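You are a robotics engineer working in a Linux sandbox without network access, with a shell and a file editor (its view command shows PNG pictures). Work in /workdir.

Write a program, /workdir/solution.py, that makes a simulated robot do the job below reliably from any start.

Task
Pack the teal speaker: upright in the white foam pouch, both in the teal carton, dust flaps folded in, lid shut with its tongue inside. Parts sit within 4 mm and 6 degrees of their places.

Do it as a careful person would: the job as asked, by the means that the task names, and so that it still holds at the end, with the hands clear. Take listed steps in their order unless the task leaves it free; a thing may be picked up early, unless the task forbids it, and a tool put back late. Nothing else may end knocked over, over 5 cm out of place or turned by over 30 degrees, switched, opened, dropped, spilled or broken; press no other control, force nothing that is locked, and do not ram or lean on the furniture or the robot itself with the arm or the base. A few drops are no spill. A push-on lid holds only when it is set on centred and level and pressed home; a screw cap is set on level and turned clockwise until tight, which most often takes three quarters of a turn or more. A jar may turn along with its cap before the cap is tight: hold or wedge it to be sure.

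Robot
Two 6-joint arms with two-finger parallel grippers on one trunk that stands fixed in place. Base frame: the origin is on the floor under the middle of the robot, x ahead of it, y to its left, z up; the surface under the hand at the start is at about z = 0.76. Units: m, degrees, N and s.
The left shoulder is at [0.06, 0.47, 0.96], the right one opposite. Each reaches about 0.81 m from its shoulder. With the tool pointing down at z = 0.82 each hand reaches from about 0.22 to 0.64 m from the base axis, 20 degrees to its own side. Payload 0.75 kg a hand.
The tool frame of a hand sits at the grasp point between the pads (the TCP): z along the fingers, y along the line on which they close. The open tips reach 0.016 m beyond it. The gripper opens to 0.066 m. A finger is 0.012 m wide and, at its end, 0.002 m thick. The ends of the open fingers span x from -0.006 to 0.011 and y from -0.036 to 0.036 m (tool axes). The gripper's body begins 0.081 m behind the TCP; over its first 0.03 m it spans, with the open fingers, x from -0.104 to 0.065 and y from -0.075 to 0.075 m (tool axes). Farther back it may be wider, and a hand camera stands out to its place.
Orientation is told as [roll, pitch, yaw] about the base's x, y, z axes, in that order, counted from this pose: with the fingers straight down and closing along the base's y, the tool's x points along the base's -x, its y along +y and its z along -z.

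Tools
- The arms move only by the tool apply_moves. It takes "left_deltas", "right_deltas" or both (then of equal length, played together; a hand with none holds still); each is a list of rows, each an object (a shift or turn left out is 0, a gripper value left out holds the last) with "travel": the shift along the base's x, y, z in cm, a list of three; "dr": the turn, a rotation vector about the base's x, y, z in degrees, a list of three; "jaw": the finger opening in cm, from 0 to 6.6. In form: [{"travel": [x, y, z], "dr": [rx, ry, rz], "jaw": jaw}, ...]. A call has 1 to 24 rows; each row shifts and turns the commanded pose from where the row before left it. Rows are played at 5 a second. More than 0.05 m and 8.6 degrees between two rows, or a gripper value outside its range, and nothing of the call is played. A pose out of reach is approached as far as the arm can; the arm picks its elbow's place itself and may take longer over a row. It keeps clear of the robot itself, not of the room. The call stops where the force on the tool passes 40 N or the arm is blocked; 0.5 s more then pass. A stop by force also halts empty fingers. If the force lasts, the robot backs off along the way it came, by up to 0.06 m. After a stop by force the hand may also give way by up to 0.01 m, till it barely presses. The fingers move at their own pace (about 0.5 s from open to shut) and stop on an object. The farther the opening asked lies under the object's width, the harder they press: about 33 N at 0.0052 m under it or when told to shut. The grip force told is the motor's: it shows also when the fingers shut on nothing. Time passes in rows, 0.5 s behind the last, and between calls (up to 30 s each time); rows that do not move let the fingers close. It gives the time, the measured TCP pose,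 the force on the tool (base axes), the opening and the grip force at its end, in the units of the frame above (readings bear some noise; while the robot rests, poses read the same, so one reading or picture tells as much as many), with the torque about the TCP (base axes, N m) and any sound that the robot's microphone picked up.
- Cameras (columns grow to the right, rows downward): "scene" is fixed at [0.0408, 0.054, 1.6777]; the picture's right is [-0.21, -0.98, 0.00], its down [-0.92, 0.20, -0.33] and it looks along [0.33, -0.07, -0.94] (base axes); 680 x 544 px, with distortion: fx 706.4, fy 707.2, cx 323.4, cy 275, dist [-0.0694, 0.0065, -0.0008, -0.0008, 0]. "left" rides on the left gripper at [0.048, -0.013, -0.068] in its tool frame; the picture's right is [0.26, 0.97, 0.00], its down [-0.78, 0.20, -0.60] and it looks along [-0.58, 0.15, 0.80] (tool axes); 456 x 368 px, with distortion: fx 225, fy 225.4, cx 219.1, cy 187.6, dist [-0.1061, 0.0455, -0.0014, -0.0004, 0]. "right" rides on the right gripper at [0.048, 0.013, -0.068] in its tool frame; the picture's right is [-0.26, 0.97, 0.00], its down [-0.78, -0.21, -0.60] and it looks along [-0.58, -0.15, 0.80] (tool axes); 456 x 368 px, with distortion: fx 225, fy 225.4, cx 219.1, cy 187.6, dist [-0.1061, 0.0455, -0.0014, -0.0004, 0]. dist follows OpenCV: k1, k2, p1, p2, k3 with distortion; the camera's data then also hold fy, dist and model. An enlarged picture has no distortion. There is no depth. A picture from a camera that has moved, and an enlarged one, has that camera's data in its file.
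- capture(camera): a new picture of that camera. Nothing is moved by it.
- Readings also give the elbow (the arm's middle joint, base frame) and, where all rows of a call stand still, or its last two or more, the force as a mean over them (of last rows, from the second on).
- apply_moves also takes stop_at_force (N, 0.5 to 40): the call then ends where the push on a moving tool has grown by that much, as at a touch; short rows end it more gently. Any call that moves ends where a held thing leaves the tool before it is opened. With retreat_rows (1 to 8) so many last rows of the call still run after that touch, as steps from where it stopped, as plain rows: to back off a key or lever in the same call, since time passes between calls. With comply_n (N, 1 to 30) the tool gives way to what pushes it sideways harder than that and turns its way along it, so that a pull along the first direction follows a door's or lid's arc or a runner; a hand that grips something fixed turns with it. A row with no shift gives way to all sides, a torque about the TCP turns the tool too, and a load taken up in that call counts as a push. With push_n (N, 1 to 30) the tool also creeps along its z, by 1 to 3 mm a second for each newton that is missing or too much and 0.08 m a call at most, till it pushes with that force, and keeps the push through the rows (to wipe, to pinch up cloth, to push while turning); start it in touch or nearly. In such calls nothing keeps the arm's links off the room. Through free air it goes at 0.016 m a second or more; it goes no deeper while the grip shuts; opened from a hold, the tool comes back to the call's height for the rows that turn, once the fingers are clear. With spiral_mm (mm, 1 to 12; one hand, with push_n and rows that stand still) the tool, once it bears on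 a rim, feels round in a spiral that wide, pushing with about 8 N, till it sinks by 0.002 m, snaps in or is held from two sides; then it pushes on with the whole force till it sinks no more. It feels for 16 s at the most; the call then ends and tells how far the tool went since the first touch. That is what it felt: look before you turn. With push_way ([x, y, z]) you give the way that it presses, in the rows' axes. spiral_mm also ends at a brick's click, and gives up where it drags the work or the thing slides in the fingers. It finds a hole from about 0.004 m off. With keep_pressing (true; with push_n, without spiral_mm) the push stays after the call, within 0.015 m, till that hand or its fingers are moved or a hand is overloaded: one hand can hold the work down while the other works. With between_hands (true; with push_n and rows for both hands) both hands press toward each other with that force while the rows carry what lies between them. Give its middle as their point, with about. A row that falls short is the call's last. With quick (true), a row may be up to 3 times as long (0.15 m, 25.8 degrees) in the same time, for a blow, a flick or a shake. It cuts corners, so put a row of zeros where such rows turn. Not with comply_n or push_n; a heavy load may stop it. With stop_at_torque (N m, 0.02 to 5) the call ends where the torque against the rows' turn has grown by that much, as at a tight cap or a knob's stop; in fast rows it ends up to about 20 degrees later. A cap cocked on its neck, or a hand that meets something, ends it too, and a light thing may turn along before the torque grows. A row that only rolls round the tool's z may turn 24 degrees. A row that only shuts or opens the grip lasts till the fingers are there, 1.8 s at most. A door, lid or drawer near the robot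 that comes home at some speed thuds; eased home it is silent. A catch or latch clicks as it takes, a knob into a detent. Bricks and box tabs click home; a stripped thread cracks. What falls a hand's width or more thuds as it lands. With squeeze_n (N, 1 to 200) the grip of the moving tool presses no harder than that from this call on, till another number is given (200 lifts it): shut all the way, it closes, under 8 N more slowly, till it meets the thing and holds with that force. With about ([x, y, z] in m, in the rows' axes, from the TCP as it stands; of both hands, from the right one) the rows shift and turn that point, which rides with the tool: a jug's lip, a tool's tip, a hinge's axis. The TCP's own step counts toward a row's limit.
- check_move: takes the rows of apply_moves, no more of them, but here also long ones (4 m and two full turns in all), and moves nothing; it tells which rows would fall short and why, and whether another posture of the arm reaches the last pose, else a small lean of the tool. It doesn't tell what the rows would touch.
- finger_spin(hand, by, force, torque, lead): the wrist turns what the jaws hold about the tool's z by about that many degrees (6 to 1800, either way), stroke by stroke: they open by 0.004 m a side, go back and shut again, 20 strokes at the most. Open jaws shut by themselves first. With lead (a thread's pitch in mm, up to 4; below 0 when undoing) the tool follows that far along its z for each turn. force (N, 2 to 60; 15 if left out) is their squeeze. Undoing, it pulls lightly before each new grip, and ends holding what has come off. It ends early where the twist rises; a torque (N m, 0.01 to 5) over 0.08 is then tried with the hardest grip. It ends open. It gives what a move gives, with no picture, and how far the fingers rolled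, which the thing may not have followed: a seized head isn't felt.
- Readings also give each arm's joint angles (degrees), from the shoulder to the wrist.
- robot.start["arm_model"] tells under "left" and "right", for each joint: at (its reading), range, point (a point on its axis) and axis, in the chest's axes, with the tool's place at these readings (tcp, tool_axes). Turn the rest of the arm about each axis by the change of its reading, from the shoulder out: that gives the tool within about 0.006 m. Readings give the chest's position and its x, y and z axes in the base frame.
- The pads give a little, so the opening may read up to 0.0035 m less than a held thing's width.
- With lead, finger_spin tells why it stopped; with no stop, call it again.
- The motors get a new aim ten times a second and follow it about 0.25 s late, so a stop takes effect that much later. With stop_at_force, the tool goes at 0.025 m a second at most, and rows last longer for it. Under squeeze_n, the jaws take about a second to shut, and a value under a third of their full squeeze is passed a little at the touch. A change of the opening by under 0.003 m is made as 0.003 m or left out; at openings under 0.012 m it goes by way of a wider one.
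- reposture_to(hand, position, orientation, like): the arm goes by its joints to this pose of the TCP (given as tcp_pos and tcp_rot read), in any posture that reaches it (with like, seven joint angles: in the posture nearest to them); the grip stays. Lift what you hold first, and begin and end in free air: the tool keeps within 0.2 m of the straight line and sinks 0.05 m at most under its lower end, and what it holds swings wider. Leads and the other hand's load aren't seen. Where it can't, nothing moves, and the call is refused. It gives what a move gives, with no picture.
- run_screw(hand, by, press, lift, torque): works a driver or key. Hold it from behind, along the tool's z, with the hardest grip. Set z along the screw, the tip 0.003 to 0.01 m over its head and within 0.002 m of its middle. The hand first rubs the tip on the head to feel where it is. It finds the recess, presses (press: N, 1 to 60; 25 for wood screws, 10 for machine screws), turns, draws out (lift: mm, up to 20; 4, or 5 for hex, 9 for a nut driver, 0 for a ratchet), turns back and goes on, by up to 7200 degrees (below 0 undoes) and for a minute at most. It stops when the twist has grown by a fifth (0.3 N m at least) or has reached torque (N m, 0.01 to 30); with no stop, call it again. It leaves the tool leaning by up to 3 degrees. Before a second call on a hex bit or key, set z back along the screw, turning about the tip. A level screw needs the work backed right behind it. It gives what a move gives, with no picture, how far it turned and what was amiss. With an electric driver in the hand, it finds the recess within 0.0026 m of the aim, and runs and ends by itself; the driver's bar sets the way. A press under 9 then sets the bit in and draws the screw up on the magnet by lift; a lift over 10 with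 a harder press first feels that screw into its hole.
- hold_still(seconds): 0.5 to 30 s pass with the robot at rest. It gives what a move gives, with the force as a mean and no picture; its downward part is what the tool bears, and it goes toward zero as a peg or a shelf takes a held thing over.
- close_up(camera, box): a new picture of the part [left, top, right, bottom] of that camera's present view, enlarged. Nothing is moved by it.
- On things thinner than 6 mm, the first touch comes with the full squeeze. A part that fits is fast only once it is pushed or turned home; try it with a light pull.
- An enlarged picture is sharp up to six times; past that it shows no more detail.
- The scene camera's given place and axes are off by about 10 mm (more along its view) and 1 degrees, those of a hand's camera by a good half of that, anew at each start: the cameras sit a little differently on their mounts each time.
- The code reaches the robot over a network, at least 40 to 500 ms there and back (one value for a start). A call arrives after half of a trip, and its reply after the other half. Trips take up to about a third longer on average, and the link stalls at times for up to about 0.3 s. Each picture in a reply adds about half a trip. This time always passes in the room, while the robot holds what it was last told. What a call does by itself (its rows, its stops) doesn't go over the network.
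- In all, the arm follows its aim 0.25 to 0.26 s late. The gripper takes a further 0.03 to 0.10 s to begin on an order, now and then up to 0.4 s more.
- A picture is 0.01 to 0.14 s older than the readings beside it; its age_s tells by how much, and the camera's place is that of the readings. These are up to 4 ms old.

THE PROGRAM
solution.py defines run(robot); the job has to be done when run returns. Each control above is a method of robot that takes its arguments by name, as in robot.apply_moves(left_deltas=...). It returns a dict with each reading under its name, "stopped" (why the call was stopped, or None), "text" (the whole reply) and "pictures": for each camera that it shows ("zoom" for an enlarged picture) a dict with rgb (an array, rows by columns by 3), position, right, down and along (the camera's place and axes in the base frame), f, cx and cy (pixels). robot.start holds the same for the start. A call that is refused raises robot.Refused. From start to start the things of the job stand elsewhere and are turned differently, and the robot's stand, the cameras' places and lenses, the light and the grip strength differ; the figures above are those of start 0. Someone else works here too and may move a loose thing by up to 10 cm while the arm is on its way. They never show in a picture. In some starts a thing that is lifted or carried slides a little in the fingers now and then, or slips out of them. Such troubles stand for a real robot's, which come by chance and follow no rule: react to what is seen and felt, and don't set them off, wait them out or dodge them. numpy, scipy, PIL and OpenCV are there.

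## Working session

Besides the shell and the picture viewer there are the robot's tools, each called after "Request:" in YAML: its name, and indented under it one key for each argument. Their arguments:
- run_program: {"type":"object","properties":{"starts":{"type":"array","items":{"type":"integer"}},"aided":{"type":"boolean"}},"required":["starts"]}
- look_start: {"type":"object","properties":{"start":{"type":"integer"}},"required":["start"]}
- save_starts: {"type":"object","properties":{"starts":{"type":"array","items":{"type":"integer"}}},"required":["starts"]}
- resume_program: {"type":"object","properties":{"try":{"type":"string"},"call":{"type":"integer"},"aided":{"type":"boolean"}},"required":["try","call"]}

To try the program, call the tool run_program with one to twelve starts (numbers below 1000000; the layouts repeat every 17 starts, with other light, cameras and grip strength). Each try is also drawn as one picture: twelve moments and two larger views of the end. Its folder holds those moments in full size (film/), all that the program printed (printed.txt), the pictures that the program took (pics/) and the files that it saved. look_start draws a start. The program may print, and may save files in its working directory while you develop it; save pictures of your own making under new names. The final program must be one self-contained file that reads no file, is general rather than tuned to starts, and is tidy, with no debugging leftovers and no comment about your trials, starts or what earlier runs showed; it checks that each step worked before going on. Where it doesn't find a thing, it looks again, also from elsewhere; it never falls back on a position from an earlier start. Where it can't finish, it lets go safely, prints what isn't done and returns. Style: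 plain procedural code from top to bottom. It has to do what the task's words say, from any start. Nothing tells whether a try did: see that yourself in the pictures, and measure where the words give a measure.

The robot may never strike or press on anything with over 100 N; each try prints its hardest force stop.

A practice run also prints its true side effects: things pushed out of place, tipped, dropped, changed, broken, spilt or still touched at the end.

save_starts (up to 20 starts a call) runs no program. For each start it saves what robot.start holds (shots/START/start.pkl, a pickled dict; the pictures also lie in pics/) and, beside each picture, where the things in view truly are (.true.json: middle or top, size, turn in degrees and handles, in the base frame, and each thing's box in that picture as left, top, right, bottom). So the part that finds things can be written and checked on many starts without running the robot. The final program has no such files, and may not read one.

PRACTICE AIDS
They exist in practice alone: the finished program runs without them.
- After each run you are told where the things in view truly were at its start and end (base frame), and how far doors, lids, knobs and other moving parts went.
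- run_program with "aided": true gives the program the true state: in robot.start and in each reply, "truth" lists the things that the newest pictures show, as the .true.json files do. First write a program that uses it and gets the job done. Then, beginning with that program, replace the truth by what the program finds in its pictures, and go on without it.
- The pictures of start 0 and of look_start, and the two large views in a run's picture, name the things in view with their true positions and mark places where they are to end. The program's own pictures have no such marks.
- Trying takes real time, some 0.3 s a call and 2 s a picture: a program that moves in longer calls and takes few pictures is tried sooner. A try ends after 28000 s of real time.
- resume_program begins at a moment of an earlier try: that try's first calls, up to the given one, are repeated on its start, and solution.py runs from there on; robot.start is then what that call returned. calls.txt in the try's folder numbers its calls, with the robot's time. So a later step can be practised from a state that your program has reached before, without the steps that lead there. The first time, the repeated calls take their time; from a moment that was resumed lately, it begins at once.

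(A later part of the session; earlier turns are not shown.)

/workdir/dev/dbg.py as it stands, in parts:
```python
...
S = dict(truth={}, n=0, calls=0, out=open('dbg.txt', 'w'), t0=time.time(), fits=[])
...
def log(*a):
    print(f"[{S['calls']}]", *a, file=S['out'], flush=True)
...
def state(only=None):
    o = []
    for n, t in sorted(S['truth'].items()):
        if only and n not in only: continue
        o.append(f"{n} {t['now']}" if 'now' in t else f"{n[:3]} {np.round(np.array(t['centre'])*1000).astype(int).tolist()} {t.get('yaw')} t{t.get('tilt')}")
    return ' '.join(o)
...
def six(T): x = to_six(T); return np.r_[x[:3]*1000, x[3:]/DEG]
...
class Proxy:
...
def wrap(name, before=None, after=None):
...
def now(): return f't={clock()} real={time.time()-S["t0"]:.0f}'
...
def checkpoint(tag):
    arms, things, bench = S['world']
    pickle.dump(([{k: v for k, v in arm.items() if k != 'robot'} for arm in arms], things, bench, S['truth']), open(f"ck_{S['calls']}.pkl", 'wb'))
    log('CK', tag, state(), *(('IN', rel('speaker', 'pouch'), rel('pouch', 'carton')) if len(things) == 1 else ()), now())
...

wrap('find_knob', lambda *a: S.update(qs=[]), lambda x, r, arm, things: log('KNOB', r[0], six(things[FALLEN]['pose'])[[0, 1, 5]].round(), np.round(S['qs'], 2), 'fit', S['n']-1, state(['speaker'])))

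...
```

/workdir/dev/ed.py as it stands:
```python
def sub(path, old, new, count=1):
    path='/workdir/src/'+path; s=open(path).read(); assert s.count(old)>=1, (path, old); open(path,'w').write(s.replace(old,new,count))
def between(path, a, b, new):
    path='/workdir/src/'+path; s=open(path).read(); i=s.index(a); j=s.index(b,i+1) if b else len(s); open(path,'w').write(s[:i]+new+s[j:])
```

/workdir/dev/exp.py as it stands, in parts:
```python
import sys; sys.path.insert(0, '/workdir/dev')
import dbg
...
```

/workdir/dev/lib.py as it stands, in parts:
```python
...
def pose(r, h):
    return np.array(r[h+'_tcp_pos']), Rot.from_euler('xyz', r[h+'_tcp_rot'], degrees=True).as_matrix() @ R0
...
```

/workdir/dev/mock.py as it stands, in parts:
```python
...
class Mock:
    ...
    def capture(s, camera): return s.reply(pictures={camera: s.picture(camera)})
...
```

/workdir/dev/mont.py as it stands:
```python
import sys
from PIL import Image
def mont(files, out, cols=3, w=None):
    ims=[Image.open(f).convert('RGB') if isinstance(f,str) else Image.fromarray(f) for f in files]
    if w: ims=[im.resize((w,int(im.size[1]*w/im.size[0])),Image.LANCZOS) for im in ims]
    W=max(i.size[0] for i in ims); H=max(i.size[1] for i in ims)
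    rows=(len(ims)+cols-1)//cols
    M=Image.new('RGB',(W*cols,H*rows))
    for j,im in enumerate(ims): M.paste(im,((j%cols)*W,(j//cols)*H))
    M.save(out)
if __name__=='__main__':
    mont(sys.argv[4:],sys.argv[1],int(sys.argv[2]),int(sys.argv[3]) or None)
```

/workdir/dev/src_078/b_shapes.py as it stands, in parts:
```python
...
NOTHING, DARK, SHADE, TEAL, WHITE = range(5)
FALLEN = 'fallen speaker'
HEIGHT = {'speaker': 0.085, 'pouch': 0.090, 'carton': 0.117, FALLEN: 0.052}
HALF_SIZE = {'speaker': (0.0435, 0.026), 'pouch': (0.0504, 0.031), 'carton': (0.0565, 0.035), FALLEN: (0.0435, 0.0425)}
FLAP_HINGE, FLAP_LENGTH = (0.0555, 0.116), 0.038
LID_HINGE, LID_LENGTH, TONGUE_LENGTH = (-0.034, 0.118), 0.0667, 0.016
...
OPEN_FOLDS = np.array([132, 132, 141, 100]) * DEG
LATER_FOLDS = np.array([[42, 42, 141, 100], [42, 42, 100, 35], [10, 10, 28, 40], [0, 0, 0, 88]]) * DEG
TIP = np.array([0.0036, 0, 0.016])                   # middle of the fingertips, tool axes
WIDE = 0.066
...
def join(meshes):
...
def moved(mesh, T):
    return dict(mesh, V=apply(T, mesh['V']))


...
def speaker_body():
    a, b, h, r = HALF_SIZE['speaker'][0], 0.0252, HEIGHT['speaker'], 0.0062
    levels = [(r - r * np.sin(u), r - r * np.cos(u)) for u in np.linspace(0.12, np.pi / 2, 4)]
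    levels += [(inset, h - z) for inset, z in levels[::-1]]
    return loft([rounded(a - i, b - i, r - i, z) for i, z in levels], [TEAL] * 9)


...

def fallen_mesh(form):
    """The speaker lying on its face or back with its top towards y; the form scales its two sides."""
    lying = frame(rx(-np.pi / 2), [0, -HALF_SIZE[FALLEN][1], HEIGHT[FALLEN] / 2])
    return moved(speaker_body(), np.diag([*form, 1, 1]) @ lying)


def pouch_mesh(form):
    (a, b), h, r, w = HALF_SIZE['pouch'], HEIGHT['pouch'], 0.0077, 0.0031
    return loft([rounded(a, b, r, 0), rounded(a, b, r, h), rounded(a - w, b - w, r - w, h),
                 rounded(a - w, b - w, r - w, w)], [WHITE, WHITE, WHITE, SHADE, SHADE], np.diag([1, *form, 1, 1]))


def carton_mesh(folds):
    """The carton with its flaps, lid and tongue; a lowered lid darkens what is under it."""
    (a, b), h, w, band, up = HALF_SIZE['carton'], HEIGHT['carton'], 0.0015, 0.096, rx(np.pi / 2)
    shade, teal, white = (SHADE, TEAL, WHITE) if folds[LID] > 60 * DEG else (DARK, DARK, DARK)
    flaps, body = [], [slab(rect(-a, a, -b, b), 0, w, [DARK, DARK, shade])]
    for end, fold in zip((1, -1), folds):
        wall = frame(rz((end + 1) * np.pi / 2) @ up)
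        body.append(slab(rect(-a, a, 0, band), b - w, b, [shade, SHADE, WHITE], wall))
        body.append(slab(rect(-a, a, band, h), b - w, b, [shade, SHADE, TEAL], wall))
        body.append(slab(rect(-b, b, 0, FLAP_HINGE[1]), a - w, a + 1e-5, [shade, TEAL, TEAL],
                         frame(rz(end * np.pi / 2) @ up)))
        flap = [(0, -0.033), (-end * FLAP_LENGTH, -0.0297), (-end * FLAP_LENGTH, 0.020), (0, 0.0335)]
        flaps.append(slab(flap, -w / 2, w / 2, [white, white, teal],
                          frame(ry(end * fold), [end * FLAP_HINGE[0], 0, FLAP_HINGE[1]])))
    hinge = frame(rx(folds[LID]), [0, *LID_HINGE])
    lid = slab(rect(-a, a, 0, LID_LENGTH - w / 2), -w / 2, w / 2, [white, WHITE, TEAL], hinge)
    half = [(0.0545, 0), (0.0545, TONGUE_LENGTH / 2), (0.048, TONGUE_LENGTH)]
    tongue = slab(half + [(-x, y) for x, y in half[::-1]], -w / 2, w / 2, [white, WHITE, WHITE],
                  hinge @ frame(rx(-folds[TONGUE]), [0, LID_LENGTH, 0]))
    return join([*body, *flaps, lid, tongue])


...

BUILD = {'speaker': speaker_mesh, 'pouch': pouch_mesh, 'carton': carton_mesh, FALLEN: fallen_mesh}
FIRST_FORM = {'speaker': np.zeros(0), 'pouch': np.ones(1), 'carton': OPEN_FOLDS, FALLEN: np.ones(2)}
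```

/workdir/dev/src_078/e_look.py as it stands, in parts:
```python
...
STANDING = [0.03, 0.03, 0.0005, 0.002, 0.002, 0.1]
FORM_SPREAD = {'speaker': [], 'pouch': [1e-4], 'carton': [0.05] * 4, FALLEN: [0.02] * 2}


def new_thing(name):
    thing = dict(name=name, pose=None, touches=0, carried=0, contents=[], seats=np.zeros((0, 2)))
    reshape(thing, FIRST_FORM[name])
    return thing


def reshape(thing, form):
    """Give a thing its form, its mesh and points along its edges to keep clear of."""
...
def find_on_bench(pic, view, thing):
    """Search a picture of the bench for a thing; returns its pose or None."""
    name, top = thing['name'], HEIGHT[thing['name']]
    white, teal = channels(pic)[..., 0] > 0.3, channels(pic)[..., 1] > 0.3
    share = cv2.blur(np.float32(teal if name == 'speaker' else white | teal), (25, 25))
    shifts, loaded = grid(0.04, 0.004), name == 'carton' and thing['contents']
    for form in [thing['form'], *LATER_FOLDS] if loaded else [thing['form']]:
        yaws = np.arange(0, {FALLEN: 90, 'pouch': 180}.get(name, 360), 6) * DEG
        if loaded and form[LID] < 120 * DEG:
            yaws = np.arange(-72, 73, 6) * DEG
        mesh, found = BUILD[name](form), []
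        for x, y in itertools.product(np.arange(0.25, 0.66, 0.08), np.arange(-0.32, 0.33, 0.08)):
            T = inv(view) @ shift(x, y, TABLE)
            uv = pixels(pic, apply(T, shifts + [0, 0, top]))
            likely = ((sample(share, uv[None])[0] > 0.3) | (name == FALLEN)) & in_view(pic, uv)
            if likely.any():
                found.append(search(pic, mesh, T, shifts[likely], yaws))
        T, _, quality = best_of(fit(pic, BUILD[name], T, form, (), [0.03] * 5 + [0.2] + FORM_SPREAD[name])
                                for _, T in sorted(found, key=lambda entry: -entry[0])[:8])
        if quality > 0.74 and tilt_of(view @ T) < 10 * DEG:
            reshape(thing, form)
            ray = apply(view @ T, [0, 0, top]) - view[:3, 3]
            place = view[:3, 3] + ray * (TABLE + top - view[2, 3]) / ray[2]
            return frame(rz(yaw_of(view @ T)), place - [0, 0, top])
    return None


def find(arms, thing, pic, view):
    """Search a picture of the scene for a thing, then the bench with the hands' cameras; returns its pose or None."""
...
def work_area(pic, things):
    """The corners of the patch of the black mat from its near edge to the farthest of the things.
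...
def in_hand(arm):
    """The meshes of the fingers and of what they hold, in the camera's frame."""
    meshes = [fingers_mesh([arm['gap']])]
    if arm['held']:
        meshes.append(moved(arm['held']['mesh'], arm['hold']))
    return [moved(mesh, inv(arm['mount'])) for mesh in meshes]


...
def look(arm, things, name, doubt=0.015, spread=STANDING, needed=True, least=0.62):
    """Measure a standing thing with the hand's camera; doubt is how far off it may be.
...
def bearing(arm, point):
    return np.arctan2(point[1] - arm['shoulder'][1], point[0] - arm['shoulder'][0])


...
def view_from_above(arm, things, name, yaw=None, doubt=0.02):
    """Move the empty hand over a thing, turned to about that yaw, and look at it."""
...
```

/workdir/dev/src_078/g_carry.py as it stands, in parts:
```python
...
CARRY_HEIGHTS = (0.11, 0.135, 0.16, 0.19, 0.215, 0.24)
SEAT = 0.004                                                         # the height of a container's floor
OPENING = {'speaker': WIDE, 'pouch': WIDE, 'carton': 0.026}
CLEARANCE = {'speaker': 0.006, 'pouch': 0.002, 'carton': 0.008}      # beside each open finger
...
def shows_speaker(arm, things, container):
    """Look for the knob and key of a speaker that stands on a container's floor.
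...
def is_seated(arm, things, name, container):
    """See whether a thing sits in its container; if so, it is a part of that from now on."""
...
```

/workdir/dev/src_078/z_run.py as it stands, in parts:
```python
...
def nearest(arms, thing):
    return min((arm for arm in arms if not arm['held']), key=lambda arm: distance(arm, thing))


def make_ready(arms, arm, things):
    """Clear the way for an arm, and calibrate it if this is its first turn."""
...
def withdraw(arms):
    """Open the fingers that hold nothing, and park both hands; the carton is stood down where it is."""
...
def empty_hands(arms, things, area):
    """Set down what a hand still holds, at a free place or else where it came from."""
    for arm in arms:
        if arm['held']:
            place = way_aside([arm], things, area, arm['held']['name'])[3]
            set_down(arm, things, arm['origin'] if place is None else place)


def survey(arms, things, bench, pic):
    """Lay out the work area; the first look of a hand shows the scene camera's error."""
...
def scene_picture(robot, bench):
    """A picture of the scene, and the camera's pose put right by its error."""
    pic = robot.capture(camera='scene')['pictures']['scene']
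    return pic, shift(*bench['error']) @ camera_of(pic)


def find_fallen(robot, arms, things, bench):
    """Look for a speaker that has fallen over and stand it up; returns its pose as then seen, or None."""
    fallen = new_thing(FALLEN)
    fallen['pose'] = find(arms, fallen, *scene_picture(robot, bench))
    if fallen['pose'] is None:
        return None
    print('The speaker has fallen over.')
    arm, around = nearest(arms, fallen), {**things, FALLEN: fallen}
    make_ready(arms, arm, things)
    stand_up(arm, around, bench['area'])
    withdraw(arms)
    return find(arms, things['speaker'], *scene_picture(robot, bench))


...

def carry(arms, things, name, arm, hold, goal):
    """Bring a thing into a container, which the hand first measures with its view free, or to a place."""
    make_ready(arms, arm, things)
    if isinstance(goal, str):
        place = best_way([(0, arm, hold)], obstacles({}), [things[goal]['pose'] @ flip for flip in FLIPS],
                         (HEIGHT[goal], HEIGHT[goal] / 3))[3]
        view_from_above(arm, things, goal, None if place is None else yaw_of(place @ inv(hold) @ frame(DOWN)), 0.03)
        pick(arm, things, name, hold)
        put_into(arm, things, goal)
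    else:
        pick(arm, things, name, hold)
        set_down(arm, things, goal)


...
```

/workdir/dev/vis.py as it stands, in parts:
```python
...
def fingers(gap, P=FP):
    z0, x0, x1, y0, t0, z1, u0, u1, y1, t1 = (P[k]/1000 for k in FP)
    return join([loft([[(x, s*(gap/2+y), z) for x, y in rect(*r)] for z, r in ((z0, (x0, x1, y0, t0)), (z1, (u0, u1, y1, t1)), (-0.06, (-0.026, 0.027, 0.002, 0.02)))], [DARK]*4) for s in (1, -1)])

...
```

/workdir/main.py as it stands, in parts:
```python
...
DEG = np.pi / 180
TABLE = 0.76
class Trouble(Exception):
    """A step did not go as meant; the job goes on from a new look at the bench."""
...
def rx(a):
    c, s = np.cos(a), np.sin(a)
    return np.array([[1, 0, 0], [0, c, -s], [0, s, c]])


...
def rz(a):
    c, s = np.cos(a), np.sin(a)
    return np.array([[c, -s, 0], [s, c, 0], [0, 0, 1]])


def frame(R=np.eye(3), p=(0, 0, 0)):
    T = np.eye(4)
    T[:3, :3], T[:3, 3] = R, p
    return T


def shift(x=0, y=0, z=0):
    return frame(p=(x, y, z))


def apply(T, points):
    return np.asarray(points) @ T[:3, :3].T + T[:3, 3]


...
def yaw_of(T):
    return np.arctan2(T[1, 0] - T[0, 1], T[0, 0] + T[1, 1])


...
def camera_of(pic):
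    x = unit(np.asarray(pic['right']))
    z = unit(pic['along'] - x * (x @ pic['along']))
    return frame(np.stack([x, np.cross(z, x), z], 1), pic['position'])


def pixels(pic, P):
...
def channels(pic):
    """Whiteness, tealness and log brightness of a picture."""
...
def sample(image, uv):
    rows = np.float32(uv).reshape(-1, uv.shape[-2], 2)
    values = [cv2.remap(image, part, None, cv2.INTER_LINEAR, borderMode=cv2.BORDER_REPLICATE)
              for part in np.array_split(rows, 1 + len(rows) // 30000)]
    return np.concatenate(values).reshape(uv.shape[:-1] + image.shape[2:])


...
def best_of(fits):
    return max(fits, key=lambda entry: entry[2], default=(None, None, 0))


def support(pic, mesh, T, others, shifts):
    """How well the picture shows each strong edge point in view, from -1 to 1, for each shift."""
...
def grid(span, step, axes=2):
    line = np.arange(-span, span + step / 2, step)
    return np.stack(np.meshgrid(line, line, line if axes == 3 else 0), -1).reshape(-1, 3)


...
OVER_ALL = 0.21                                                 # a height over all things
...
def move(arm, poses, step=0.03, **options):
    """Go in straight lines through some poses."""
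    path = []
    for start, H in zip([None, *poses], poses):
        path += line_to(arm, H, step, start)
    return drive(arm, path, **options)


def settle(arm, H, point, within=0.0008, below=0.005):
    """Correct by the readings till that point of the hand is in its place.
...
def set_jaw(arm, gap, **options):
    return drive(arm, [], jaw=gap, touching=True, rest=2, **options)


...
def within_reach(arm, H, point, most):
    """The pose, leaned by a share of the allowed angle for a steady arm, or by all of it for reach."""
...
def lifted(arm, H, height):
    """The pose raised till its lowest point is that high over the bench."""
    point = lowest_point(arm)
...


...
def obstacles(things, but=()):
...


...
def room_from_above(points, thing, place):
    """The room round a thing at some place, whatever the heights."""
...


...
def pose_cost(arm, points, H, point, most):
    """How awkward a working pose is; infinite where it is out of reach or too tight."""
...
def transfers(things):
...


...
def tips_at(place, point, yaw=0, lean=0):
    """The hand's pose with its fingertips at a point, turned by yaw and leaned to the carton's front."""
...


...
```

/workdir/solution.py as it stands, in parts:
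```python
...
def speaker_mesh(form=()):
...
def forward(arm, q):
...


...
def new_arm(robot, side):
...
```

```bash
cd /workdir; python3 - <<'E'
import sys; sys.path.insert(0,'dev')
from ed import *
between('b_shapes.py', "FALLEN = 'fallen speaker'", "FLAP_HINGE, FLAP_LENGTH", '''FALLEN_SPEAKER, FALLEN_POUCH, FALLEN_PAIR = 'fallen speaker', 'fallen pouch', 'fallen pouch with the speaker'
HEIGHT = {'speaker': 0.085, 'pouch': 0.090, 'carton': 0.117,
          FALLEN_SPEAKER: 0.052, FALLEN_POUCH: 0.062, FALLEN_PAIR: 0.062}
HALF_SIZE = {'speaker': (0.0435, 0.026), 'pouch': (0.0504, 0.031), 'carton': (0.0565, 0.035),
             FALLEN_SPEAKER: (0.0435, 0.0425), FALLEN_POUCH: (0.0504, 0.045), FALLEN_PAIR: (0.0504, 0.045)}
SEAT = 0.004                                         # the height of a container's floor
''')
sub('g_carry.py', "SEAT = 0.004                                                         # the height of a container's floor\n", "")
between('b_shapes.py', "def fallen_mesh(form):", "def pouch_mesh", "")
sub('b_shapes.py', "def carton_mesh(folds):", '''def lying(name):
    """The pose of a thing on a broad side, with its top towards y."""
    return frame(rx(-np.pi / 2), [0, -HEIGHT[name] / 2, HALF_SIZE[name][1]])


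def fallen_speaker_mesh(form):
    """The form scales its two sides, which are nearly alike."""
    return moved(speaker_body(), np.diag([*form, 1, 1]) @ lying('speaker'))


def fallen_pouch_mesh(form):
    """The form, if there is one, tells how far the speaker in it has slid aside and out."""
    inside = [moved(speaker_body(), shift(form[0], 0.002, SEAT + form[1]))] if len(form) else []
    return moved(join([pouch_mesh([1]), *inside]), lying('pouch'))


def carton_mesh(folds):''')
between('b_shapes.py', "BUILD = {", None, '''BUILD = {'speaker': speaker_mesh, 'pouch': pouch_mesh, 'carton': carton_mesh,
         FALLEN_SPEAKER: fallen_speaker_mesh, FALLEN_POUCH: fallen_pouch_mesh, FALLEN_PAIR: fallen_pouch_mesh}
FIRST_FORM = {'speaker': np.zeros(0), 'pouch': np.ones(1), 'carton': OPEN_FOLDS,
              FALLEN_SPEAKER: np.ones(2), FALLEN_POUCH: np.zeros(0), FALLEN_PAIR: np.zeros(2)}


''')
sub('e_look.py', "FORM_SPREAD = {'speaker': [], 'pouch': [1e-4], 'carton': [0.05] * 4, FALLEN: [0.02] * 2}",
 """FORM_SPREAD = {'speaker': [], 'pouch': [1e-4], 'carton': [0.05] * 4,
               FALLEN_SPEAKER: [0.02] * 2, FALLEN_POUCH: [], FALLEN_PAIR: [0.001, 0.005]}""")
sub('e_look.py', """    for form in [thing['form'], *LATER_FOLDS] if loaded else [thing['form']]:
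        yaws = np.arange(0, {FALLEN: 90, 'pouch': 180}.get(name, 360), 6) * DEG""",
"""    for form in [thing['form'], *(LATER_FOLDS if loaded else SLID_OUT[5::5] if name == FALLEN_PAIR else ())]:
        yaws = np.arange(0, {FALLEN_SPEAKER: 90, 'pouch': 180}.get(name, 360), 6) * DEG""")
sub('e_look.py', "(name == FALLEN))", "(name == FALLEN_SPEAKER))")
sub('b_shapes.py', "TIP = np.array(", "SLID_OUT = np.arange(17)[:, None] * [0, 0.004]       # forms of the fallen pouch with the speaker\nTIP = np.array(")
E
cat > src/i_stand.py <<'E'
# ---------------------------------------------------------------- standing a fallen thing up
# Lying, speaker and pouch are too wide for the fingers. They take the speaker lightly by its knob, and it
# swings upright as they rise, with the pouch if it is in that. The empty pouch is tipped up by one finger
# in its mouth. Places in this part are in the fallen thing's frame.

KNOB = np.array([0.0121, 0.0487, 0.023])                         # the fingertips at the knob, if the back is up
KNOB_GRIPS = ((90 * DEG, 7 * DEG), (-90 * DEG, 18 * DEG))        # yaw and lean; the fingers widen more on one side
SCOOPS = ((0, 32 * DEG), (180 * DEG, 32 * DEG))


def near_sides(arm, things, name, count):
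    """Look at those of a fallen thing's two or four sides that face the arm; yields turn, picture and pose."""
    for k in range(count):
        swing = frame(rz(k * 2 * np.pi / count))
        side = things[name]['pose'] @ swing
        if np.sin(bearing(arm, side[:3, 3]) - yaw_of(side)) > 0:
            move(arm, [within_reach(arm, tips_at(side, [0, -0.12, OVER_ALL], np.pi / 2), TIP, 25 * DEG)])
            yield (swing, *look(arm, things, name, doubt=0.03, least=0.5))


def find_knob(arm, things, fallen):
    """Turn the fallen speaker's pose the right way, and note where its knob is.

    The foot is not teal near both ends, where its pads are, and the top at the knob and the key between them.
    """
    name, square, found = fallen['name'], grid(0.002, 0.001), []
    patches = np.array([square[:, [0, 2, 1]] + [x, -HALF_SIZE[name][1], HEIGHT[name] / 2]
                        for x in (-0.016, 0.016, -0.0305, 0.0305)] + [12 * square + [0, 0, HEIGHT[name]]])
    for swing, pic, T in near_sides(arm, things, name, 4):
        teal = sample(channels(pic)[..., 1], pixels(pic, apply(T @ swing, patches))).mean(1)
        signs = (teal[:2] - teal[2:4]) / (teal[:2] + teal[2:4] + 0.05)
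        knob = KNOB * [1 if teal[4] > teal.max() / 2 else -1, 1, 1]
        found += [(swing, knob, signs.min()), (swing @ FLIPS[1], knob, -signs.max())]
    swing, knob, clearness = best_of(found)
    if clearness < 0.2:
        raise Trouble('the top of the fallen speaker is not made out')
    fallen.update(pose=fallen['pose'] @ swing, knob=knob)
    reshape(fallen, FIRST_FORM[name])


def find_mouth(arm, things, fallen):
    """Turn the fallen pouch's pose the right way, and see how far a speaker has slid out of it."""
    name = fallen['name']
    for _, pic, T in near_sides(arm, things, name, 2):
        flip, form, _ = best_of((flip, form, (support(pic, BUILD[name](form), T @ flip, in_hand(arm), 0) - 0.4).sum())
                                for flip in FLIPS for form in (SLID_OUT if name == FALLEN_PAIR else [()]))
    fallen['pose'] = fallen['pose'] @ flip
    reshape(fallen, form)


def path_up(fallen, pose, yaw, lean):
    """The hand's poses, from the first touch on, that stand up a thing which lies at some pose.

    The knob is lifted till the foot is free, lowered till its edge is down, and led over it. In the pouch
    its side is not seen, so the fingers close from far and draw it to their middle.
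    """
    if fallen['name'] == FALLEN_POUCH:
        return [tips_at(pose, [0, -0.083, 0] + rx(a * DEG) @ [0, 0.09, 0.059], yaw, lean) for a in range(0, 71, 14)]
    out = max(fallen['form'][1], 0) if fallen['name'] == FALLEN_PAIR else 0
    knob = fallen.get('knob', [0, KNOB[1] + 0.0015 + out, KNOB[2] + 0.0035])
    steps = [(0, 0, 1), (-0.009, 0.042, 0.7), (-0.029, 0.082 + out, 0), (-0.029 - 0.4 * out, 0.066, 0),
             (-0.051 - 0.4 * out, 0.064, 0)]
    return [tips_at(pose, np.add(knob, [0, y, z]), yaw, share * lean) for y, z, share in steps]


def way_up(arm, fallen, points, area, pose):
    """The best way to stand up a thing that lies at some pose, as (cost, the hand's yaw, its lean)."""
    scooped = fallen['name'] == FALLEN_POUCH
    place, ways = pose @ shift(y=-0.062 * scooped), [(np.inf, 0, 0)]
    inside = all((T[:2, 3] > area[0] + 0.03).all() and (T[:2, 3] < area[1]).all() for T in (pose, place))
    if inside and (not scooped or room_from_above(points, fallen, place) > 0.004):
        for yaw, lean in SCOOPS if scooped else KNOB_GRIPS:
            first, *_, last = path_up(fallen, pose, yaw, lean)
            ways.append((pose_cost(arm, points, first, TIP, 3 * DEG) + pose_cost(arm, points, last, TIP, 5 * DEG)
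                         + lean / (6 * DEG), yaw, lean))
    return min(ways)


def slide_clear(arm, fallen, points, area):
    """Press on a fallen thing and draw it to where the hand can stand it up."""
    start, low, best = fallen['pose'], points[points[:, 2] < TABLE + 0.06], (np.inf, None, None)
    beside = min(room_from_above(low, fallen, start), 0.005)
    for step in grid(0.15, 0.015):
        way = [frame(p=u * step) @ start for u in (0, 0.1, 0.3, 0.5, 0.75, 1)]
        cost = norm(step) / 0.06 + way_up(arm, fallen, points, area + [[0.008], [-0.008]], way[-1])[0]
        if cost < best[0] and all(room_from_above(low, fallen, pose) >= beside for pose in way):
            for yaw in np.arange(0, 360, 45) * DEG:
                poses = [tips_at(pose, [0, 0, HEIGHT[fallen['name']]], yaw) for pose in (start, way[-1])]
                total = cost + sum(pose_cost(arm, points, H, TIP, 8 * DEG) for H in poses) / 2
                best = min(best, (total, poses, way[-1]), key=lambda entry: entry[0])
    if best[0] == np.inf:
        raise Trouble('there is no room to stand the %s up' % fallen['name'])
    first, last = (within_reach(arm, H, TIP, 8 * DEG) for H in best[1])
    move(arm, [lifted(arm, first, OVER_ALL), shift(z=0.012) @ first], jaw=0.045)
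    settle(arm, shift(z=0.012) @ first, TIP, within=0.002)
    move(arm, [shift(z=-0.015) @ H for H in (first, last)] + [shift(z=0.01) @ last], step=0.008, touching=True)
    fallen['pose'] = best[2]


def stand_up(arm, things, name, area):
    """Stand a fallen thing on its foot, after drawing it clear of the others if need be."""
    fallen, scooped = things[name], name == FALLEN_POUCH
    beyond = [(area[1, 0] + 0.03, y, TABLE + z) for y in np.arange(-0.4, 0.4, 0.02) for z in (0.05, 0.09)]
    points = np.r_[obstacles(things, but=[name]), beyond]
    view_from_above(arm, things, name, bearing(arm, fallen['pose'][:3, 3]), doubt=0.03)
    (find_knob if name == FALLEN_SPEAKER else find_mouth)(arm, things, fallen)
    for _ in range(3):
        cost, yaw, lean = way_up(arm, fallen, points, area, fallen['pose'])
        if cost < np.inf:
            break
        slide_clear(arm, fallen, points, area)
        view_from_above(arm, things, name, doubt=0.03)
    else:
        raise Trouble('the %s does not slide clear' % name)

    def path(y=0, z=0):
        return [within_reach(arm, H, TIP, 6 * DEG) for H in path_up(fallen, fallen['pose'] @ shift(0, y, z), yaw, lean)]

    gap, before = (0.036, 0.0035) if name == FALLEN_SPEAKER else (WIDE, 0.022 if scooped else 0.0035)
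    view_from_above(arm, things, name, yaw_of(fallen['pose']) + yaw)
    move(arm, path(before, 0.067)[:1], jaw=gap)
    look(arm, things, name, doubt=0.006, needed=False)
    for H in (path(before, 0.037)[0], path(before)[0], path()[0]):
        move(arm, [H], step=0.012)
        settle(arm, H, TIP, below=0.003)
    if not scooped:
        set_jaw(arm, 0, squeeze_n=7)
        if not 0.017 < arm['gap'] < 0.025:
            raise Trouble('the knob is not in the fingers')
    move(arm, path()[1:], step=0.006, touching=True)
    set_jaw(arm, WIDE if scooped else 0.036)


E
python3 - <<'E'
import sys; sys.path.insert(0,'/workdir/dev')
from ed import *
between('z_run.py', "def find_fallen(", "def carry(", '''def right_fallen(robot, arms, things, bench, lost):
    """Look whether the things that are not seen standing have fallen over, and stand one of them up."""
    (pic, view), found = scene_picture(robot, bench), {}
    for name, kind in (('speaker', FALLEN_SPEAKER), ('pouch', FALLEN_POUCH)):
        if name in lost:
            fallen = new_thing(FALLEN_PAIR if name == 'pouch' and 'speaker' in lost and not found else kind)
            fallen['pose'] = find(arms, fallen, pic, view)
            found.update({} if fallen['pose'] is None else {fallen['name']: fallen})
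    if found:
        name = min(found, key=lambda name: name == FALLEN_POUCH)
        arm = nearest(arms, found[name])
        make_ready(arms, arm, things)
        stand_up(arm, {**things, **found}, name, bench['area'])
        raise Trouble('the hand has stood up the ' + name)


def take_stock(robot, arms, things, bench):
    """Find every thing anew, also one that has dropped into its container or fallen over, and free the hands."""
    withdraw(arms)
    (pic, view), first, lost = scene_picture(robot, bench), dict(transfers(things)[:1]), []
    for name in ('carton', 'pouch', 'speaker'):
        thing = things.get(name)
        if thing is None or any(arm['held'] is thing for arm in arms):
            continue
        thing['touches'] += 1
        if name in first and bench['area'] is not None and things[first[name]]['pose'] is not None:
            arm, thing['pose'] = nearest(arms, things[first[name]]), None
            make_ready(arms, arm, things)
            if is_seated(arm, things, name, first[name]):
                continue
        thing['pose'] = find(arms, thing, pic, view)
        if thing['pose'] is None:
            if name == 'carton' or bench['area'] is None:
                raise Trouble('the %s is not in sight' % name)
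            lost.append(name)
        if name == 'pouch' and thing['contents']:
            if not lost:
                arm = nearest(arms, thing)
                make_ready(arms, arm, things)
            if lost or not shows_speaker(arm, things, name):
                thing.update(contents=[], seats=thing['seats'][:0])
                things['speaker'] = new_thing('speaker')
    if lost:
        right_fallen(robot, arms, things, bench, lost)
        raise Trouble('the %s is not in sight' % lost[0])
    if bench['area'] is None:
        survey(arms, things, bench, pic)
    empty_hands(arms, things, bench['area'])


''')
s=open('/workdir/dev/dbg.py').read()
i=s.index("wrap('find_knob'")
s=s[:i]+'''for fn in ('find_knob', 'find_mouth'):
    wrap(fn, lambda *a: S.update(qs=[]), lambda x, r, arm, things, f: log('TOP', f['name'], f.get('knob'), f['form']*1000, six(f['pose'])[[0, 1, 5]].round(), np.round(S['qs'], 2), 'fit', S['n']-1, state(['speaker', 'pouch'])))
wrap('slide_clear', None, lambda x, r, arm, f, *a: log('SLID TO', six(f['pose'])[[0, 1, 5]].round(), now()))
wrap('stand_up', lambda *a: checkpoint('before stand'), lambda x, r, arm, things, name, *a: log('STOOD', name, things[name]['form']*1000, state(['speaker', 'pouch', 'carton']), now()))
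'''
open('/workdir/dev/dbg.py','w').write(s)
E
sh dev/build.sh; cat > /tmp/t.py <<'E'
import sys, json, time; sys.path.insert(0,'/workdir')
from main import *
from PIL import Image
def load(p):
    pic=json.load(open(p+'.json')); pic={k:(np.array(v) if isinstance(v,list) else v) for k,v in pic.items()}; pic['rgb']=np.array(Image.open(p+'.png').convert('RGB')); return pic
d='/workdir/runs/078_start1014/pics/'
for p in ('120_scene','146_left','153_right'):
  pic=load(d+p)
  for n in (FALLEN_PAIR, FALLEN_POUCH, FALLEN_SPEAKER, 'speaker'):
    t=time.time(); th=new_thing(n); T=find_on_bench(pic,camera_of(pic),th); print(p,n,None if T is None else (T[:2,3].round(3), round(yaw_of(T)/DEG)), th['form'], round(time.time()-t,1))
pic=load(d+'006_scene'); things={n:new_thing(n) for n in ('speaker','pouch','carton')}
for n,t in things.items(): t['pose']=find_on_bench(pic,camera_of(pic),t); print(n,t['pose'][:2,3])
print(work_area(pic,things))
E
python3 /tmp/t.py
```

```text
120_scene fallen pouch with the speaker (array([ 0.307, -0.   ]), 39) [0. 0.] 12.4
120_scene fallen pouch (array([ 0.307, -0.   ]), 39) [] 9.0
120_scene fallen speaker None [1. 1.] 4.4
120_scene speaker None [] 0.0
146_left fallen pouch with the speaker (array([0.33 , 0.029]), -143) [0. 0.] 8.5
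146_left fallen pouch (array([0.33 , 0.029]), -143) [] 6.2
146_left fallen speaker None [1. 1.] 3.7
146_left speaker None [] 0.4
153_right fallen pouch with the speaker (array([0.306, 0.017]), -144) [0. 0.] 8.2
153_right fallen pouch (array([0.306, 0.017]), -144) [] 5.7
153_right fallen speaker None [1. 1.] 3.8
153_right speaker None [] 0.2
speaker [ 0.28509202 -0.15190992]
pouch [ 0.43991711 -0.04034129]
carton [0.41768736 0.07699398]
[[ 0.218      -0.22254815]
 [ 0.49644248  0.14483309]]
```

```bash
cd /workdir; cp dev/exp.py dev/exp_077.py; cat > dev/exp.py <<'E'
import sys; sys.path.insert(0, '/workdir/dev')
import dbg
from dbg import *
m = dbg.m
def run(robot):
    robot = Proxy(robot); S['calls'] = 97
    robot.start = dict(robot.start); start = robot.start
    start['pictures'] = {s: robot.capture(camera=s)['pictures'][s] for s in ('left', 'right')}
    arms = [new_arm(robot, side) for side in ('left', 'right')]
    for arm in arms: arm['aim'] = forward(arm, arm['q'] + arm['sag'])
    things = {name: new_thing(name) for name in ('pouch', 'carton')}
    things['pouch']['contents'] = [speaker_mesh()]
    error = np.array([0.008, 0.014])
    bench = dict(area=np.array([[0.218, -0.2225], [0.4964, 0.1448]]) + error, error=error)
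    things['carton']['berth'] = frame(rz(5 * DEG), [0.35, 0.135, TABLE])
    for _ in range(3):
        try: m.take_stock(robot, arms, things, bench); print('OK', state(['speaker', 'pouch']), list(things), now(), flush=True); break
        except Trouble as e: print('trouble', e, state(['speaker', 'pouch']), now(), flush=True); checkpoint('trouble')
E
cp dev/exp.py solution.py
```

```text
(no output)
```

Request:
resume_program:
  try: "078_start1014"
  call: 97
  aided: true

```text
start 1014: the program ran to its end; ended at 528 s after 109 calls; force stops 0; side effects: none; picture: runs/079_start1014/film.png
truly, at the start (base frame, m): teal carton middle [0.426, 0.09, 0.819], turned -166.0 degrees; white foam pouch middle [0.447, -0.029, 0.805], turned 14.0 degrees; teal speaker middle [0.293, -0.138, 0.808], turned 122.0 degrees; tongue of the teal carton middle [0.408, 0.167, 0.926], turned to 100.0 degrees (shut 90.0, open 0.0); left teal dust flap middle [0.361, 0.076, 0.889], turned to 132.0 degrees (shut 0.0, open 90.0); teal carton lid middle [0.412, 0.148, 0.899], turned to 140.1 degrees (shut 0.0, open 90.0); right teal dust flap middle [0.491, 0.108, 0.889], turned to 132.0 degrees (shut 0.0, open 90.0); volume knob middle [0.554, 0.033, 0.85], turned to 60.0 degrees (shut 0.0, open 120.0); power key middle [0.557, 0.006, 0.846], slid to -0.0 (shut 0.0, open 0.002); left dust flap middle [0.623, 0.106, 0.894], turned to 90.0 degrees (shut 0.0, open 90.0); right dust flap middle [0.621, 0.218, 0.894], turned to 90.0 degrees (shut 0.0, open 90.0); portable speaker middle [0.555, 0.009, 0.802], turned -86.0 degrees; tuck flap middle [0.653, 0.163, 0.952], turned to 12.0 degrees (shut 90.0, open 0.0); carton lid middle [0.655, 0.163, 0.911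], turned to 90.0 degrees (shut 0.0, open 90.0); carrying strap middle [0.558, -0.036, 0.809], turned to -0.0 degrees (shut 0.0, open 180.0); speaker carton middle [0.621, 0.162, 0.819], turned 91.0 degrees
truly, at the end (base frame, m): teal carton middle [0.426, 0.09, 0.819], turned -166.0 degrees; white foam pouch middle [0.273, 0.023, 0.805], turned 46.0 degrees; teal speaker middle [0.269, 0.022, 0.812], turned 46.0 degrees; left teal dust flap middle [0.361, 0.076, 0.889], turned to 132.0 degrees (shut 0.0, open 90.0); tongue of the teal carton middle [0.408, 0.167, 0.926], turned to 100.0 degrees (shut 90.0, open 0.0); teal carton lid middle [0.412, 0.148, 0.899], turned to 140.1 degrees (shut 0.0, open 90.0); right teal dust flap middle [0.491, 0.108, 0.889], turned to 132.0 degrees (shut 0.0, open 90.0); check scale tare button middle [0.274, -0.485, 0.779], slid to -0.0 (shut 0.0, open 0.002); check scale middle [0.36, -0.43, 0.769], turned -90.0 degrees; volume knob middle [0.554, 0.033, 0.85], turned to 60.0 degrees (shut 0.0, open 120.0); power key middle [0.557, 0.006, 0.846], slid to -0.0 (shut 0.0, open 0.002); portable speaker middle [0.555, 0.009, 0.802], turned -86.0 degrees; carrying strap middle [0.558, -0.036, 0.809], turned to -0.0 degrees (shut 0.0, open 180.0); volume knob middle [0.563, -0.087, 0.85], turned to 60.0 degrees (shut 0.0, open 120.0); power key middle [0.562, -0.114, 0.846], slid to -0.0 (shut 0.0, open 0.002); left dust flap middle [0.623, 0.106, 0.894], turned to 90.0 degrees (shut 0.0, open 90.0)
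truly, parts that move: tongue of the teal carton turns from 90 (shut) to 0 (open) degrees: 100 at the start, 100 to 100 on the way, 100 at the end; left teal dust flap turns from 0 (shut) to 90 (open) degrees: 132 at the start, 132 to 132 on the way, 132 at the end; teal carton lid turns from 0 (shut) to 90 (open) degrees: 140.1 at the start, 140.1 to 140.1 on the way, 140.1 at the end; right teal dust flap turns from 0 (shut) to 90 (open) degrees: 132 at the start, 132 to 132 on the way, 132 at the end; volume knob turns from 0 (shut) to 120 (open) degrees: 60 at the start, 60 to 60 on the way, 60 at the end; power key slides from 0 (shut) to 2 (open) mm: -0 at the start, -0 to -0 on the way, -0 at the end; left dust flap turns from 0 (shut) to 90 (open) degrees: 90 at the start, 90 to 90 on the way, 90 at the end; right dust flap turns from 0 (shut) to 90 (open) degrees: 90 at the start, 90 to 90 on the way, 90 at the end
trouble the pouch is not where it was seen before pou [315, 14, 791] 38.0 t90 spe [297, 32, 789] 38.0 t90 t=291.4 real=725
trouble the hand has stood up the fallen pouch with the speaker pou [290, 6, 815] 48.0 t24 spe [290, 0, 820] 47.0 t24 t=498.1 real=1153
OK pou [273, 23, 805] 46.0 t0 spe [269, 22, 812] 46.0 t0 ['pouch', 'carton'] t=527.4 real=1219
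```

```bash
cd /workdir; cut -c1-230 runs/079_start1014/dbg.txt | grep -v "^\[[0-9]*\] fingers"; ls runs/079_start1014/*.pkl
```

```text
[102] bench carton fit 7 q0.27 [ 426.   91. -166.] car [426, 90, 819] -166.0 t0
[106] look l carton fit 10 q0.89 change [-2.5  6.5  0.4 -1.8] tilt [-0.  -0.3] vs truth [ 3.7 -4.8  0.4] folds [130.9 131.8 142.1 100.3] f+ 132.0 f- 132.0 lid 140.1 tongue 100.0
[109] look l carton fit 12 q0.86 change [ 3.  -1.3 -0.3 -0.1] tilt [-0.   0.2] vs truth [ 0.5 -4.2  0.1] folds [132.  130.9 141.2  99.7] f+ 132.0 f- 132.0 lid 140.1 tongue 100.0
[112] look l carton fit 14 q0.84 change [-1.3  2.  -0.6  0.8] tilt [-0.1 -0.3] vs truth [ 2.1 -5.9 -0.5] folds [130.9 131.8 141.9  99.7] f+ 132.0 f- 132.0 lid 140.1 tongue 100.0
[114] look l carton fit 15 q0.93 change [-1.1 -0.   0.4  0.3] tilt [ 0.1 -1. ] vs truth [ 3.2 -5.6 -0.1] folds [131.4 131.2 142.1  99.9] f+ 132.0 f- 132.0 lid 140.1 tongue 100.0
[116] look l carton fit 16 q0.94 change [ 0.5 -0.2 -0.7 -0.3] tilt [-0.7  0.5] vs truth [ 2.6 -5.6 -0.8] folds [128.7 131.1 141.8  99.7] f+ 132.0 f- 132.0 lid 140.1 tongue 100.0
[116] READY l offset [-0.  -0.5  0.4 -1.7 -2.  -0.5] trim [ 0.2 -0.2 -0.4 -0.   0.6 -0.1] 5
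[118] look l carton fit 17 q0.92 change [ 0.1 -0.   0.1  0. ] tilt [-0.5  0.6] vs truth [ 2.5 -5.6 -0.7] folds [128.9 131.  141.7  99.7] f+ 132.0 f- 132.0 lid 140.1 tongue 100.0
[118]   SHOWS carton False q [0. 0.] seat  true [-3.1 25.3 -5.   0. ] [126.1  46.9 -14.   24. ]
[118] SEAT pouch False q [0. 0.] seen  true [-3.1 25.3 -5.   0. ] [126.1  46.9 -14.   24. ]
[118] bench pouch fit 27 q0.43 None pou [315, 14, 791] 38.0 t90
[121] bench pouch fit 35 q0.38 None pou [315, 14, 791] 38.0 t90
[124] bench pouch fit 43 q0.35 None pou [315, 14, 791] 38.0 t90
[127] bench pouch fit 51 q0.37 [304.  44. 125.] pou [315, 14, 791] 38.0 t90
[131] FAIL look the pouch is not where it was seen before fit 53 0.22
[131] FAIL shows_speaker the pouch is not where it was seen before fit 53 0.22
[131] FAIL take_stock the pouch is not where it was seen before fit 53 0.22
[131] CK trouble car [426, 90, 819] -166.0 t0 f+ 132.0 f- 132.0 lid 140.1 pou [315, 14, 791] 38.0 t90 spe [297, 32, 789] 38.0 t90 tongue 100.0 t=291.4 real=725
[135] bench carton fit 61 q0.50 [ 426.   91. -166.] car [426, 90, 819] -166.0 t0
[137] look l carton fit 62 q0.92 change [-1.2  6.7  0.3 -0.8] tilt [-0.1 -0.1] vs truth [ 2.4 -5.4  0.3] folds [131.7 131.  141.8  99.8] f+ 132.0 f- 132.0 lid 140.1 tongue 100.0
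[137]   SHOWS carton False q [0. 0.] seat  true [-3.1 25.3 -5.   0. ] [126.1  46.9 -14.   24. ]
[137] SEAT pouch False q [0. 0.] seen  true [-3.1 25.3 -5.   0. ] [126.1  46.9 -14.   24. ]
[137] bench pouch fit 72 q0.43 None pou [315, 14, 791] 38.0 t90
[140] bench pouch fit 80 q0.38 None pou [315, 14, 791] 38.0 t90
[143] bench pouch fit 88 q0.43 None pou [315, 14, 791] 38.0 t90
[146] bench pouch fit 96 q0.28 None pou [315, 14, 791] 38.0 t90
[149] bench pouch fit 104 q0.34 None pou [315, 14, 791] 38.0 t90
[150] bench speaker fit 104 q0.34 None spe [297, 32, 789] 38.0 t90
[152] bench speaker fit 106 q0.11 None spe [297, 32, 789] 38.0 t90
[155] bench speaker fit 108 q0.23 None spe [297, 32, 789] 38.0 t90
[158] bench speaker fit 112 q0.08 None spe [297, 32, 789] 38.0 t90
[161] bench speaker fit 114 q0.16 None spe [297, 32, 789] 38.0 t90
[163] bench fallen speaker fit 122 q0.13 None 
[165] bench fallen speaker fit 130 q0.14 None 
[168] bench fallen speaker fit 138 q0.29 None 
[171] bench fallen speaker fit 146 q0.12 None 
[174] bench fallen speaker fit 154 q0.21 None 
[175] bench fallen pouch with the speaker fit 162 q0.43 [315.  14.  39.] 
[175] CK before stand car [426, 90, 819] -166.0 t0 f+ 132.0 f- 132.0 lid 140.1 pou [315, 14, 791] 38.0 t90 spe [297, 32, 789] 38.0 t90 tongue 100.0 t=429.4 real=1012
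[177] look l fallen pouch with the speaker fit 163 q0.96 change [-1.6 -4.3  0.  -0.9] tilt [-0.  0.]
[179] look l fallen pouch with the speaker fit 164 q0.77 change [0.8 1.2 0.  0. ] tilt [ 0. -0.]
[179] TOP fallen pouch with the speaker None [0. 8.] [316.  11.  38.] [0.77] fit 164 pou [315, 14, 791] 38.0 t90 spe [297, 32, 789] 38.0 t90
[181]   settle [ 1.8  0.7 -2. ] [-1.2 -0.8 -1.8] turn [-0.1  0.2  0.1] elbow 68
[182] SLID TO [271. -49.  38.] t=457.7 real=1065
[184] look l fallen pouch with the speaker fit 165 q0.82 change [30.6  0.6 -0.1 -0.9] tilt [0. 0.]
[186] look l fallen pouch with the speaker fit 166 q0.79 change [ 0.1  0.1  0.1 -0. ] tilt [ 0. -0.]
[188] look l fallen pouch with the speaker fit 167 q0.91 change [ 0.4  1.3 -0.3 -0. ] tilt [-0.  0.]
[189]   settle [ 0.1 -0.4 -0.5] turn [ 0.2  0.1 -0.4] elbow 102
[193]   settle [-1.  -0.9 -0.8] [-0.7  0.5 -1.1] [ 0.2  0.8 -0.7] [ 0.4 -0.3 -0.3] turn [-0.3 -0.1 -0.1] elbow 104
[194]   settle [-0.2 -0.4 -0.4] turn [-0.1  0.1 -0.1] elbow 103
[195]   jaw 0 {'squeeze_n': 7} 0.0214 8.7 pou [298, -24, 791] 34.0 t90 spe [287, -6, 789] 30.0 t90
[199]   jaw 0.036 {} 0.0355 0.0 pou [290, 6, 815] 48.0 t24 spe [290, 0, 820] 47.0 t24
[199] STOOD fallen pouch with the speaker [-0.47 18.71] car [426, 90, 819] -166.0 t0 pou [290, 6, 815] 48.0 t24 spe [290, 0, 820] 47.0 t24 t=498.1 real=1153
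[199] FAIL take_stock the hand has stood up the fallen pouch with the speaker fit 167 0.91
[199] CK trouble car [426, 90, 819] -166.0 t0 f+ 132.0 f- 132.0 lid 140.1 pou [290, 6, 815] 48.0 t24 spe [290, 0, 820] 47.0 t24 tongue 100.0 t=498.1 real=1153
[202]   jaw 0.066 {'squeeze_n': 200} 0.0659 0.1 pou [273, 23, 805] 46.0 t0 spe [269, 22, 812] 46.0 t0
[204] bench carton fit 175 q0.50 [ 426.   91. -166.] car [426, 90, 819] -166.0 t0
[204] bench pouch fit 183 q0.43 [272.  24.  47.] pou [273, 23, 805] 46.0 t0
[206] look l pouch fit 184 q1.00 change [-3.6 -3.7 -0.4 -0.9] tilt [-0.4 -0.1] vs truth [-0.5 -4.2 -0.4]
[206]   SHOWS pouch True q [0.98 0.18] seat [-3.3  2.3] true [-3.5  2.2  4.   0. ] 
[206] SEAT speaker True q [0.98 0.18] seen [-3.3  2.3  4. ] true [-3.5  2.2  4.   0. ] 
[206] CK stock car [426, 90, 819] -166.0 t0 f+ 132.0 f- 132.0 lid 140.1 pou [273, 23, 805] 46.0 t0 spe [269, 22, 812] 46.0 t0 tongue 100.0 t=527.4 real=1219
runs/079_start1014/ck_131.pkl
runs/079_start1014/ck_175.pkl
runs/079_start1014/ck_199.pkl
runs/079_start1014/ck_206.pkl
```

View /workdir/runs/079_start1014/film.png

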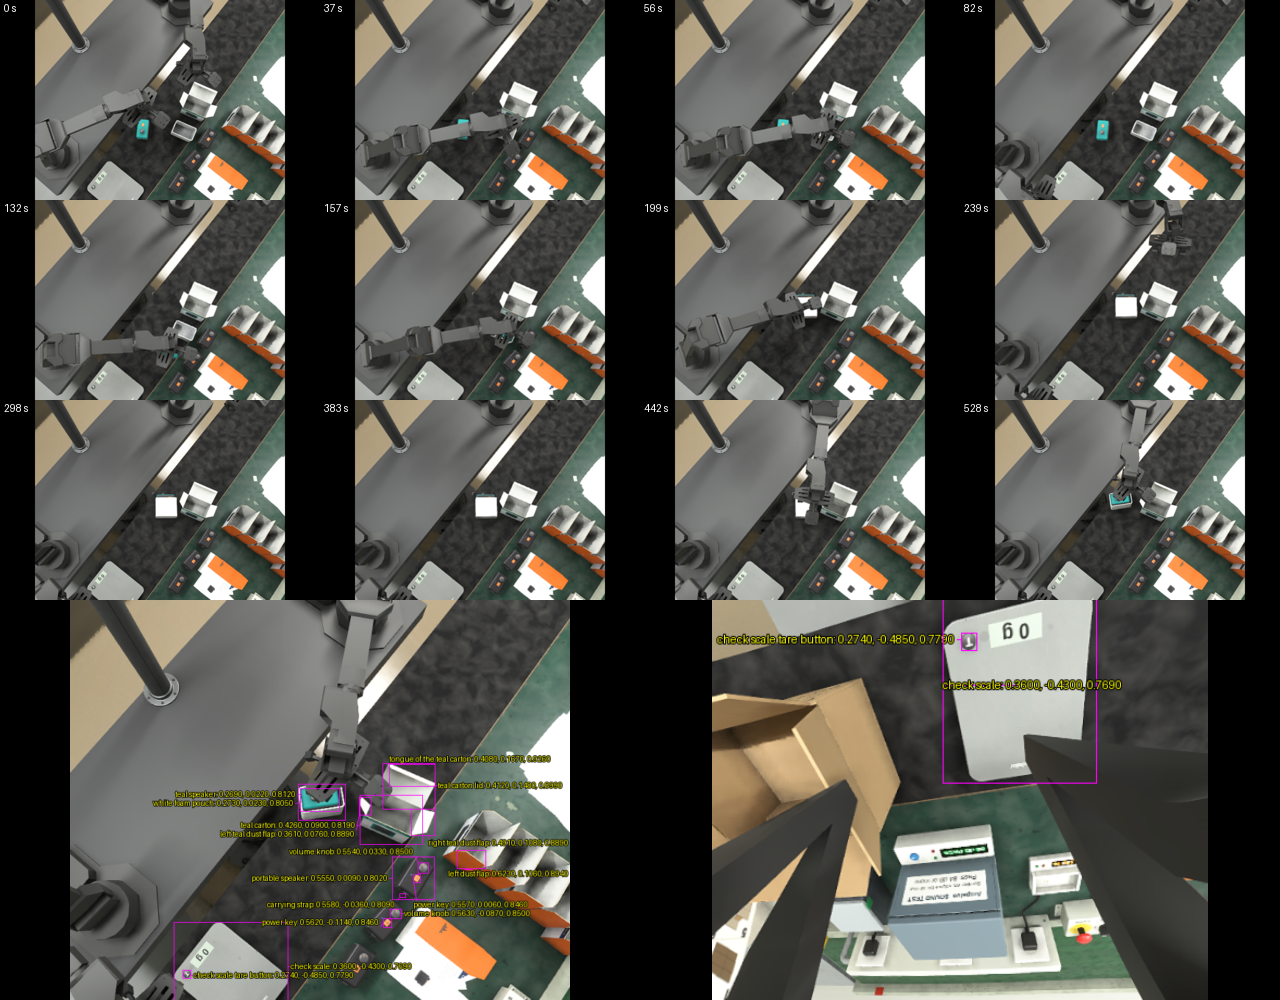

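```bash
cd /workdir/runs/079_start1014; python3 /workdir/dev/mont.py /tmp/m.png 3 420 fit_163.jpg fit_164.jpg fit_165.jpg fit_166.jpg fit_167.jpg fit_184.jpg; ls pics | grep png | tail -9
```

```text
204_right.png
207_right.png
211_zoom.png
213_zoom.png
218_zoom.png
221_zoom.png
223_zoom.png
240_scene.png
242_zoom.png
```

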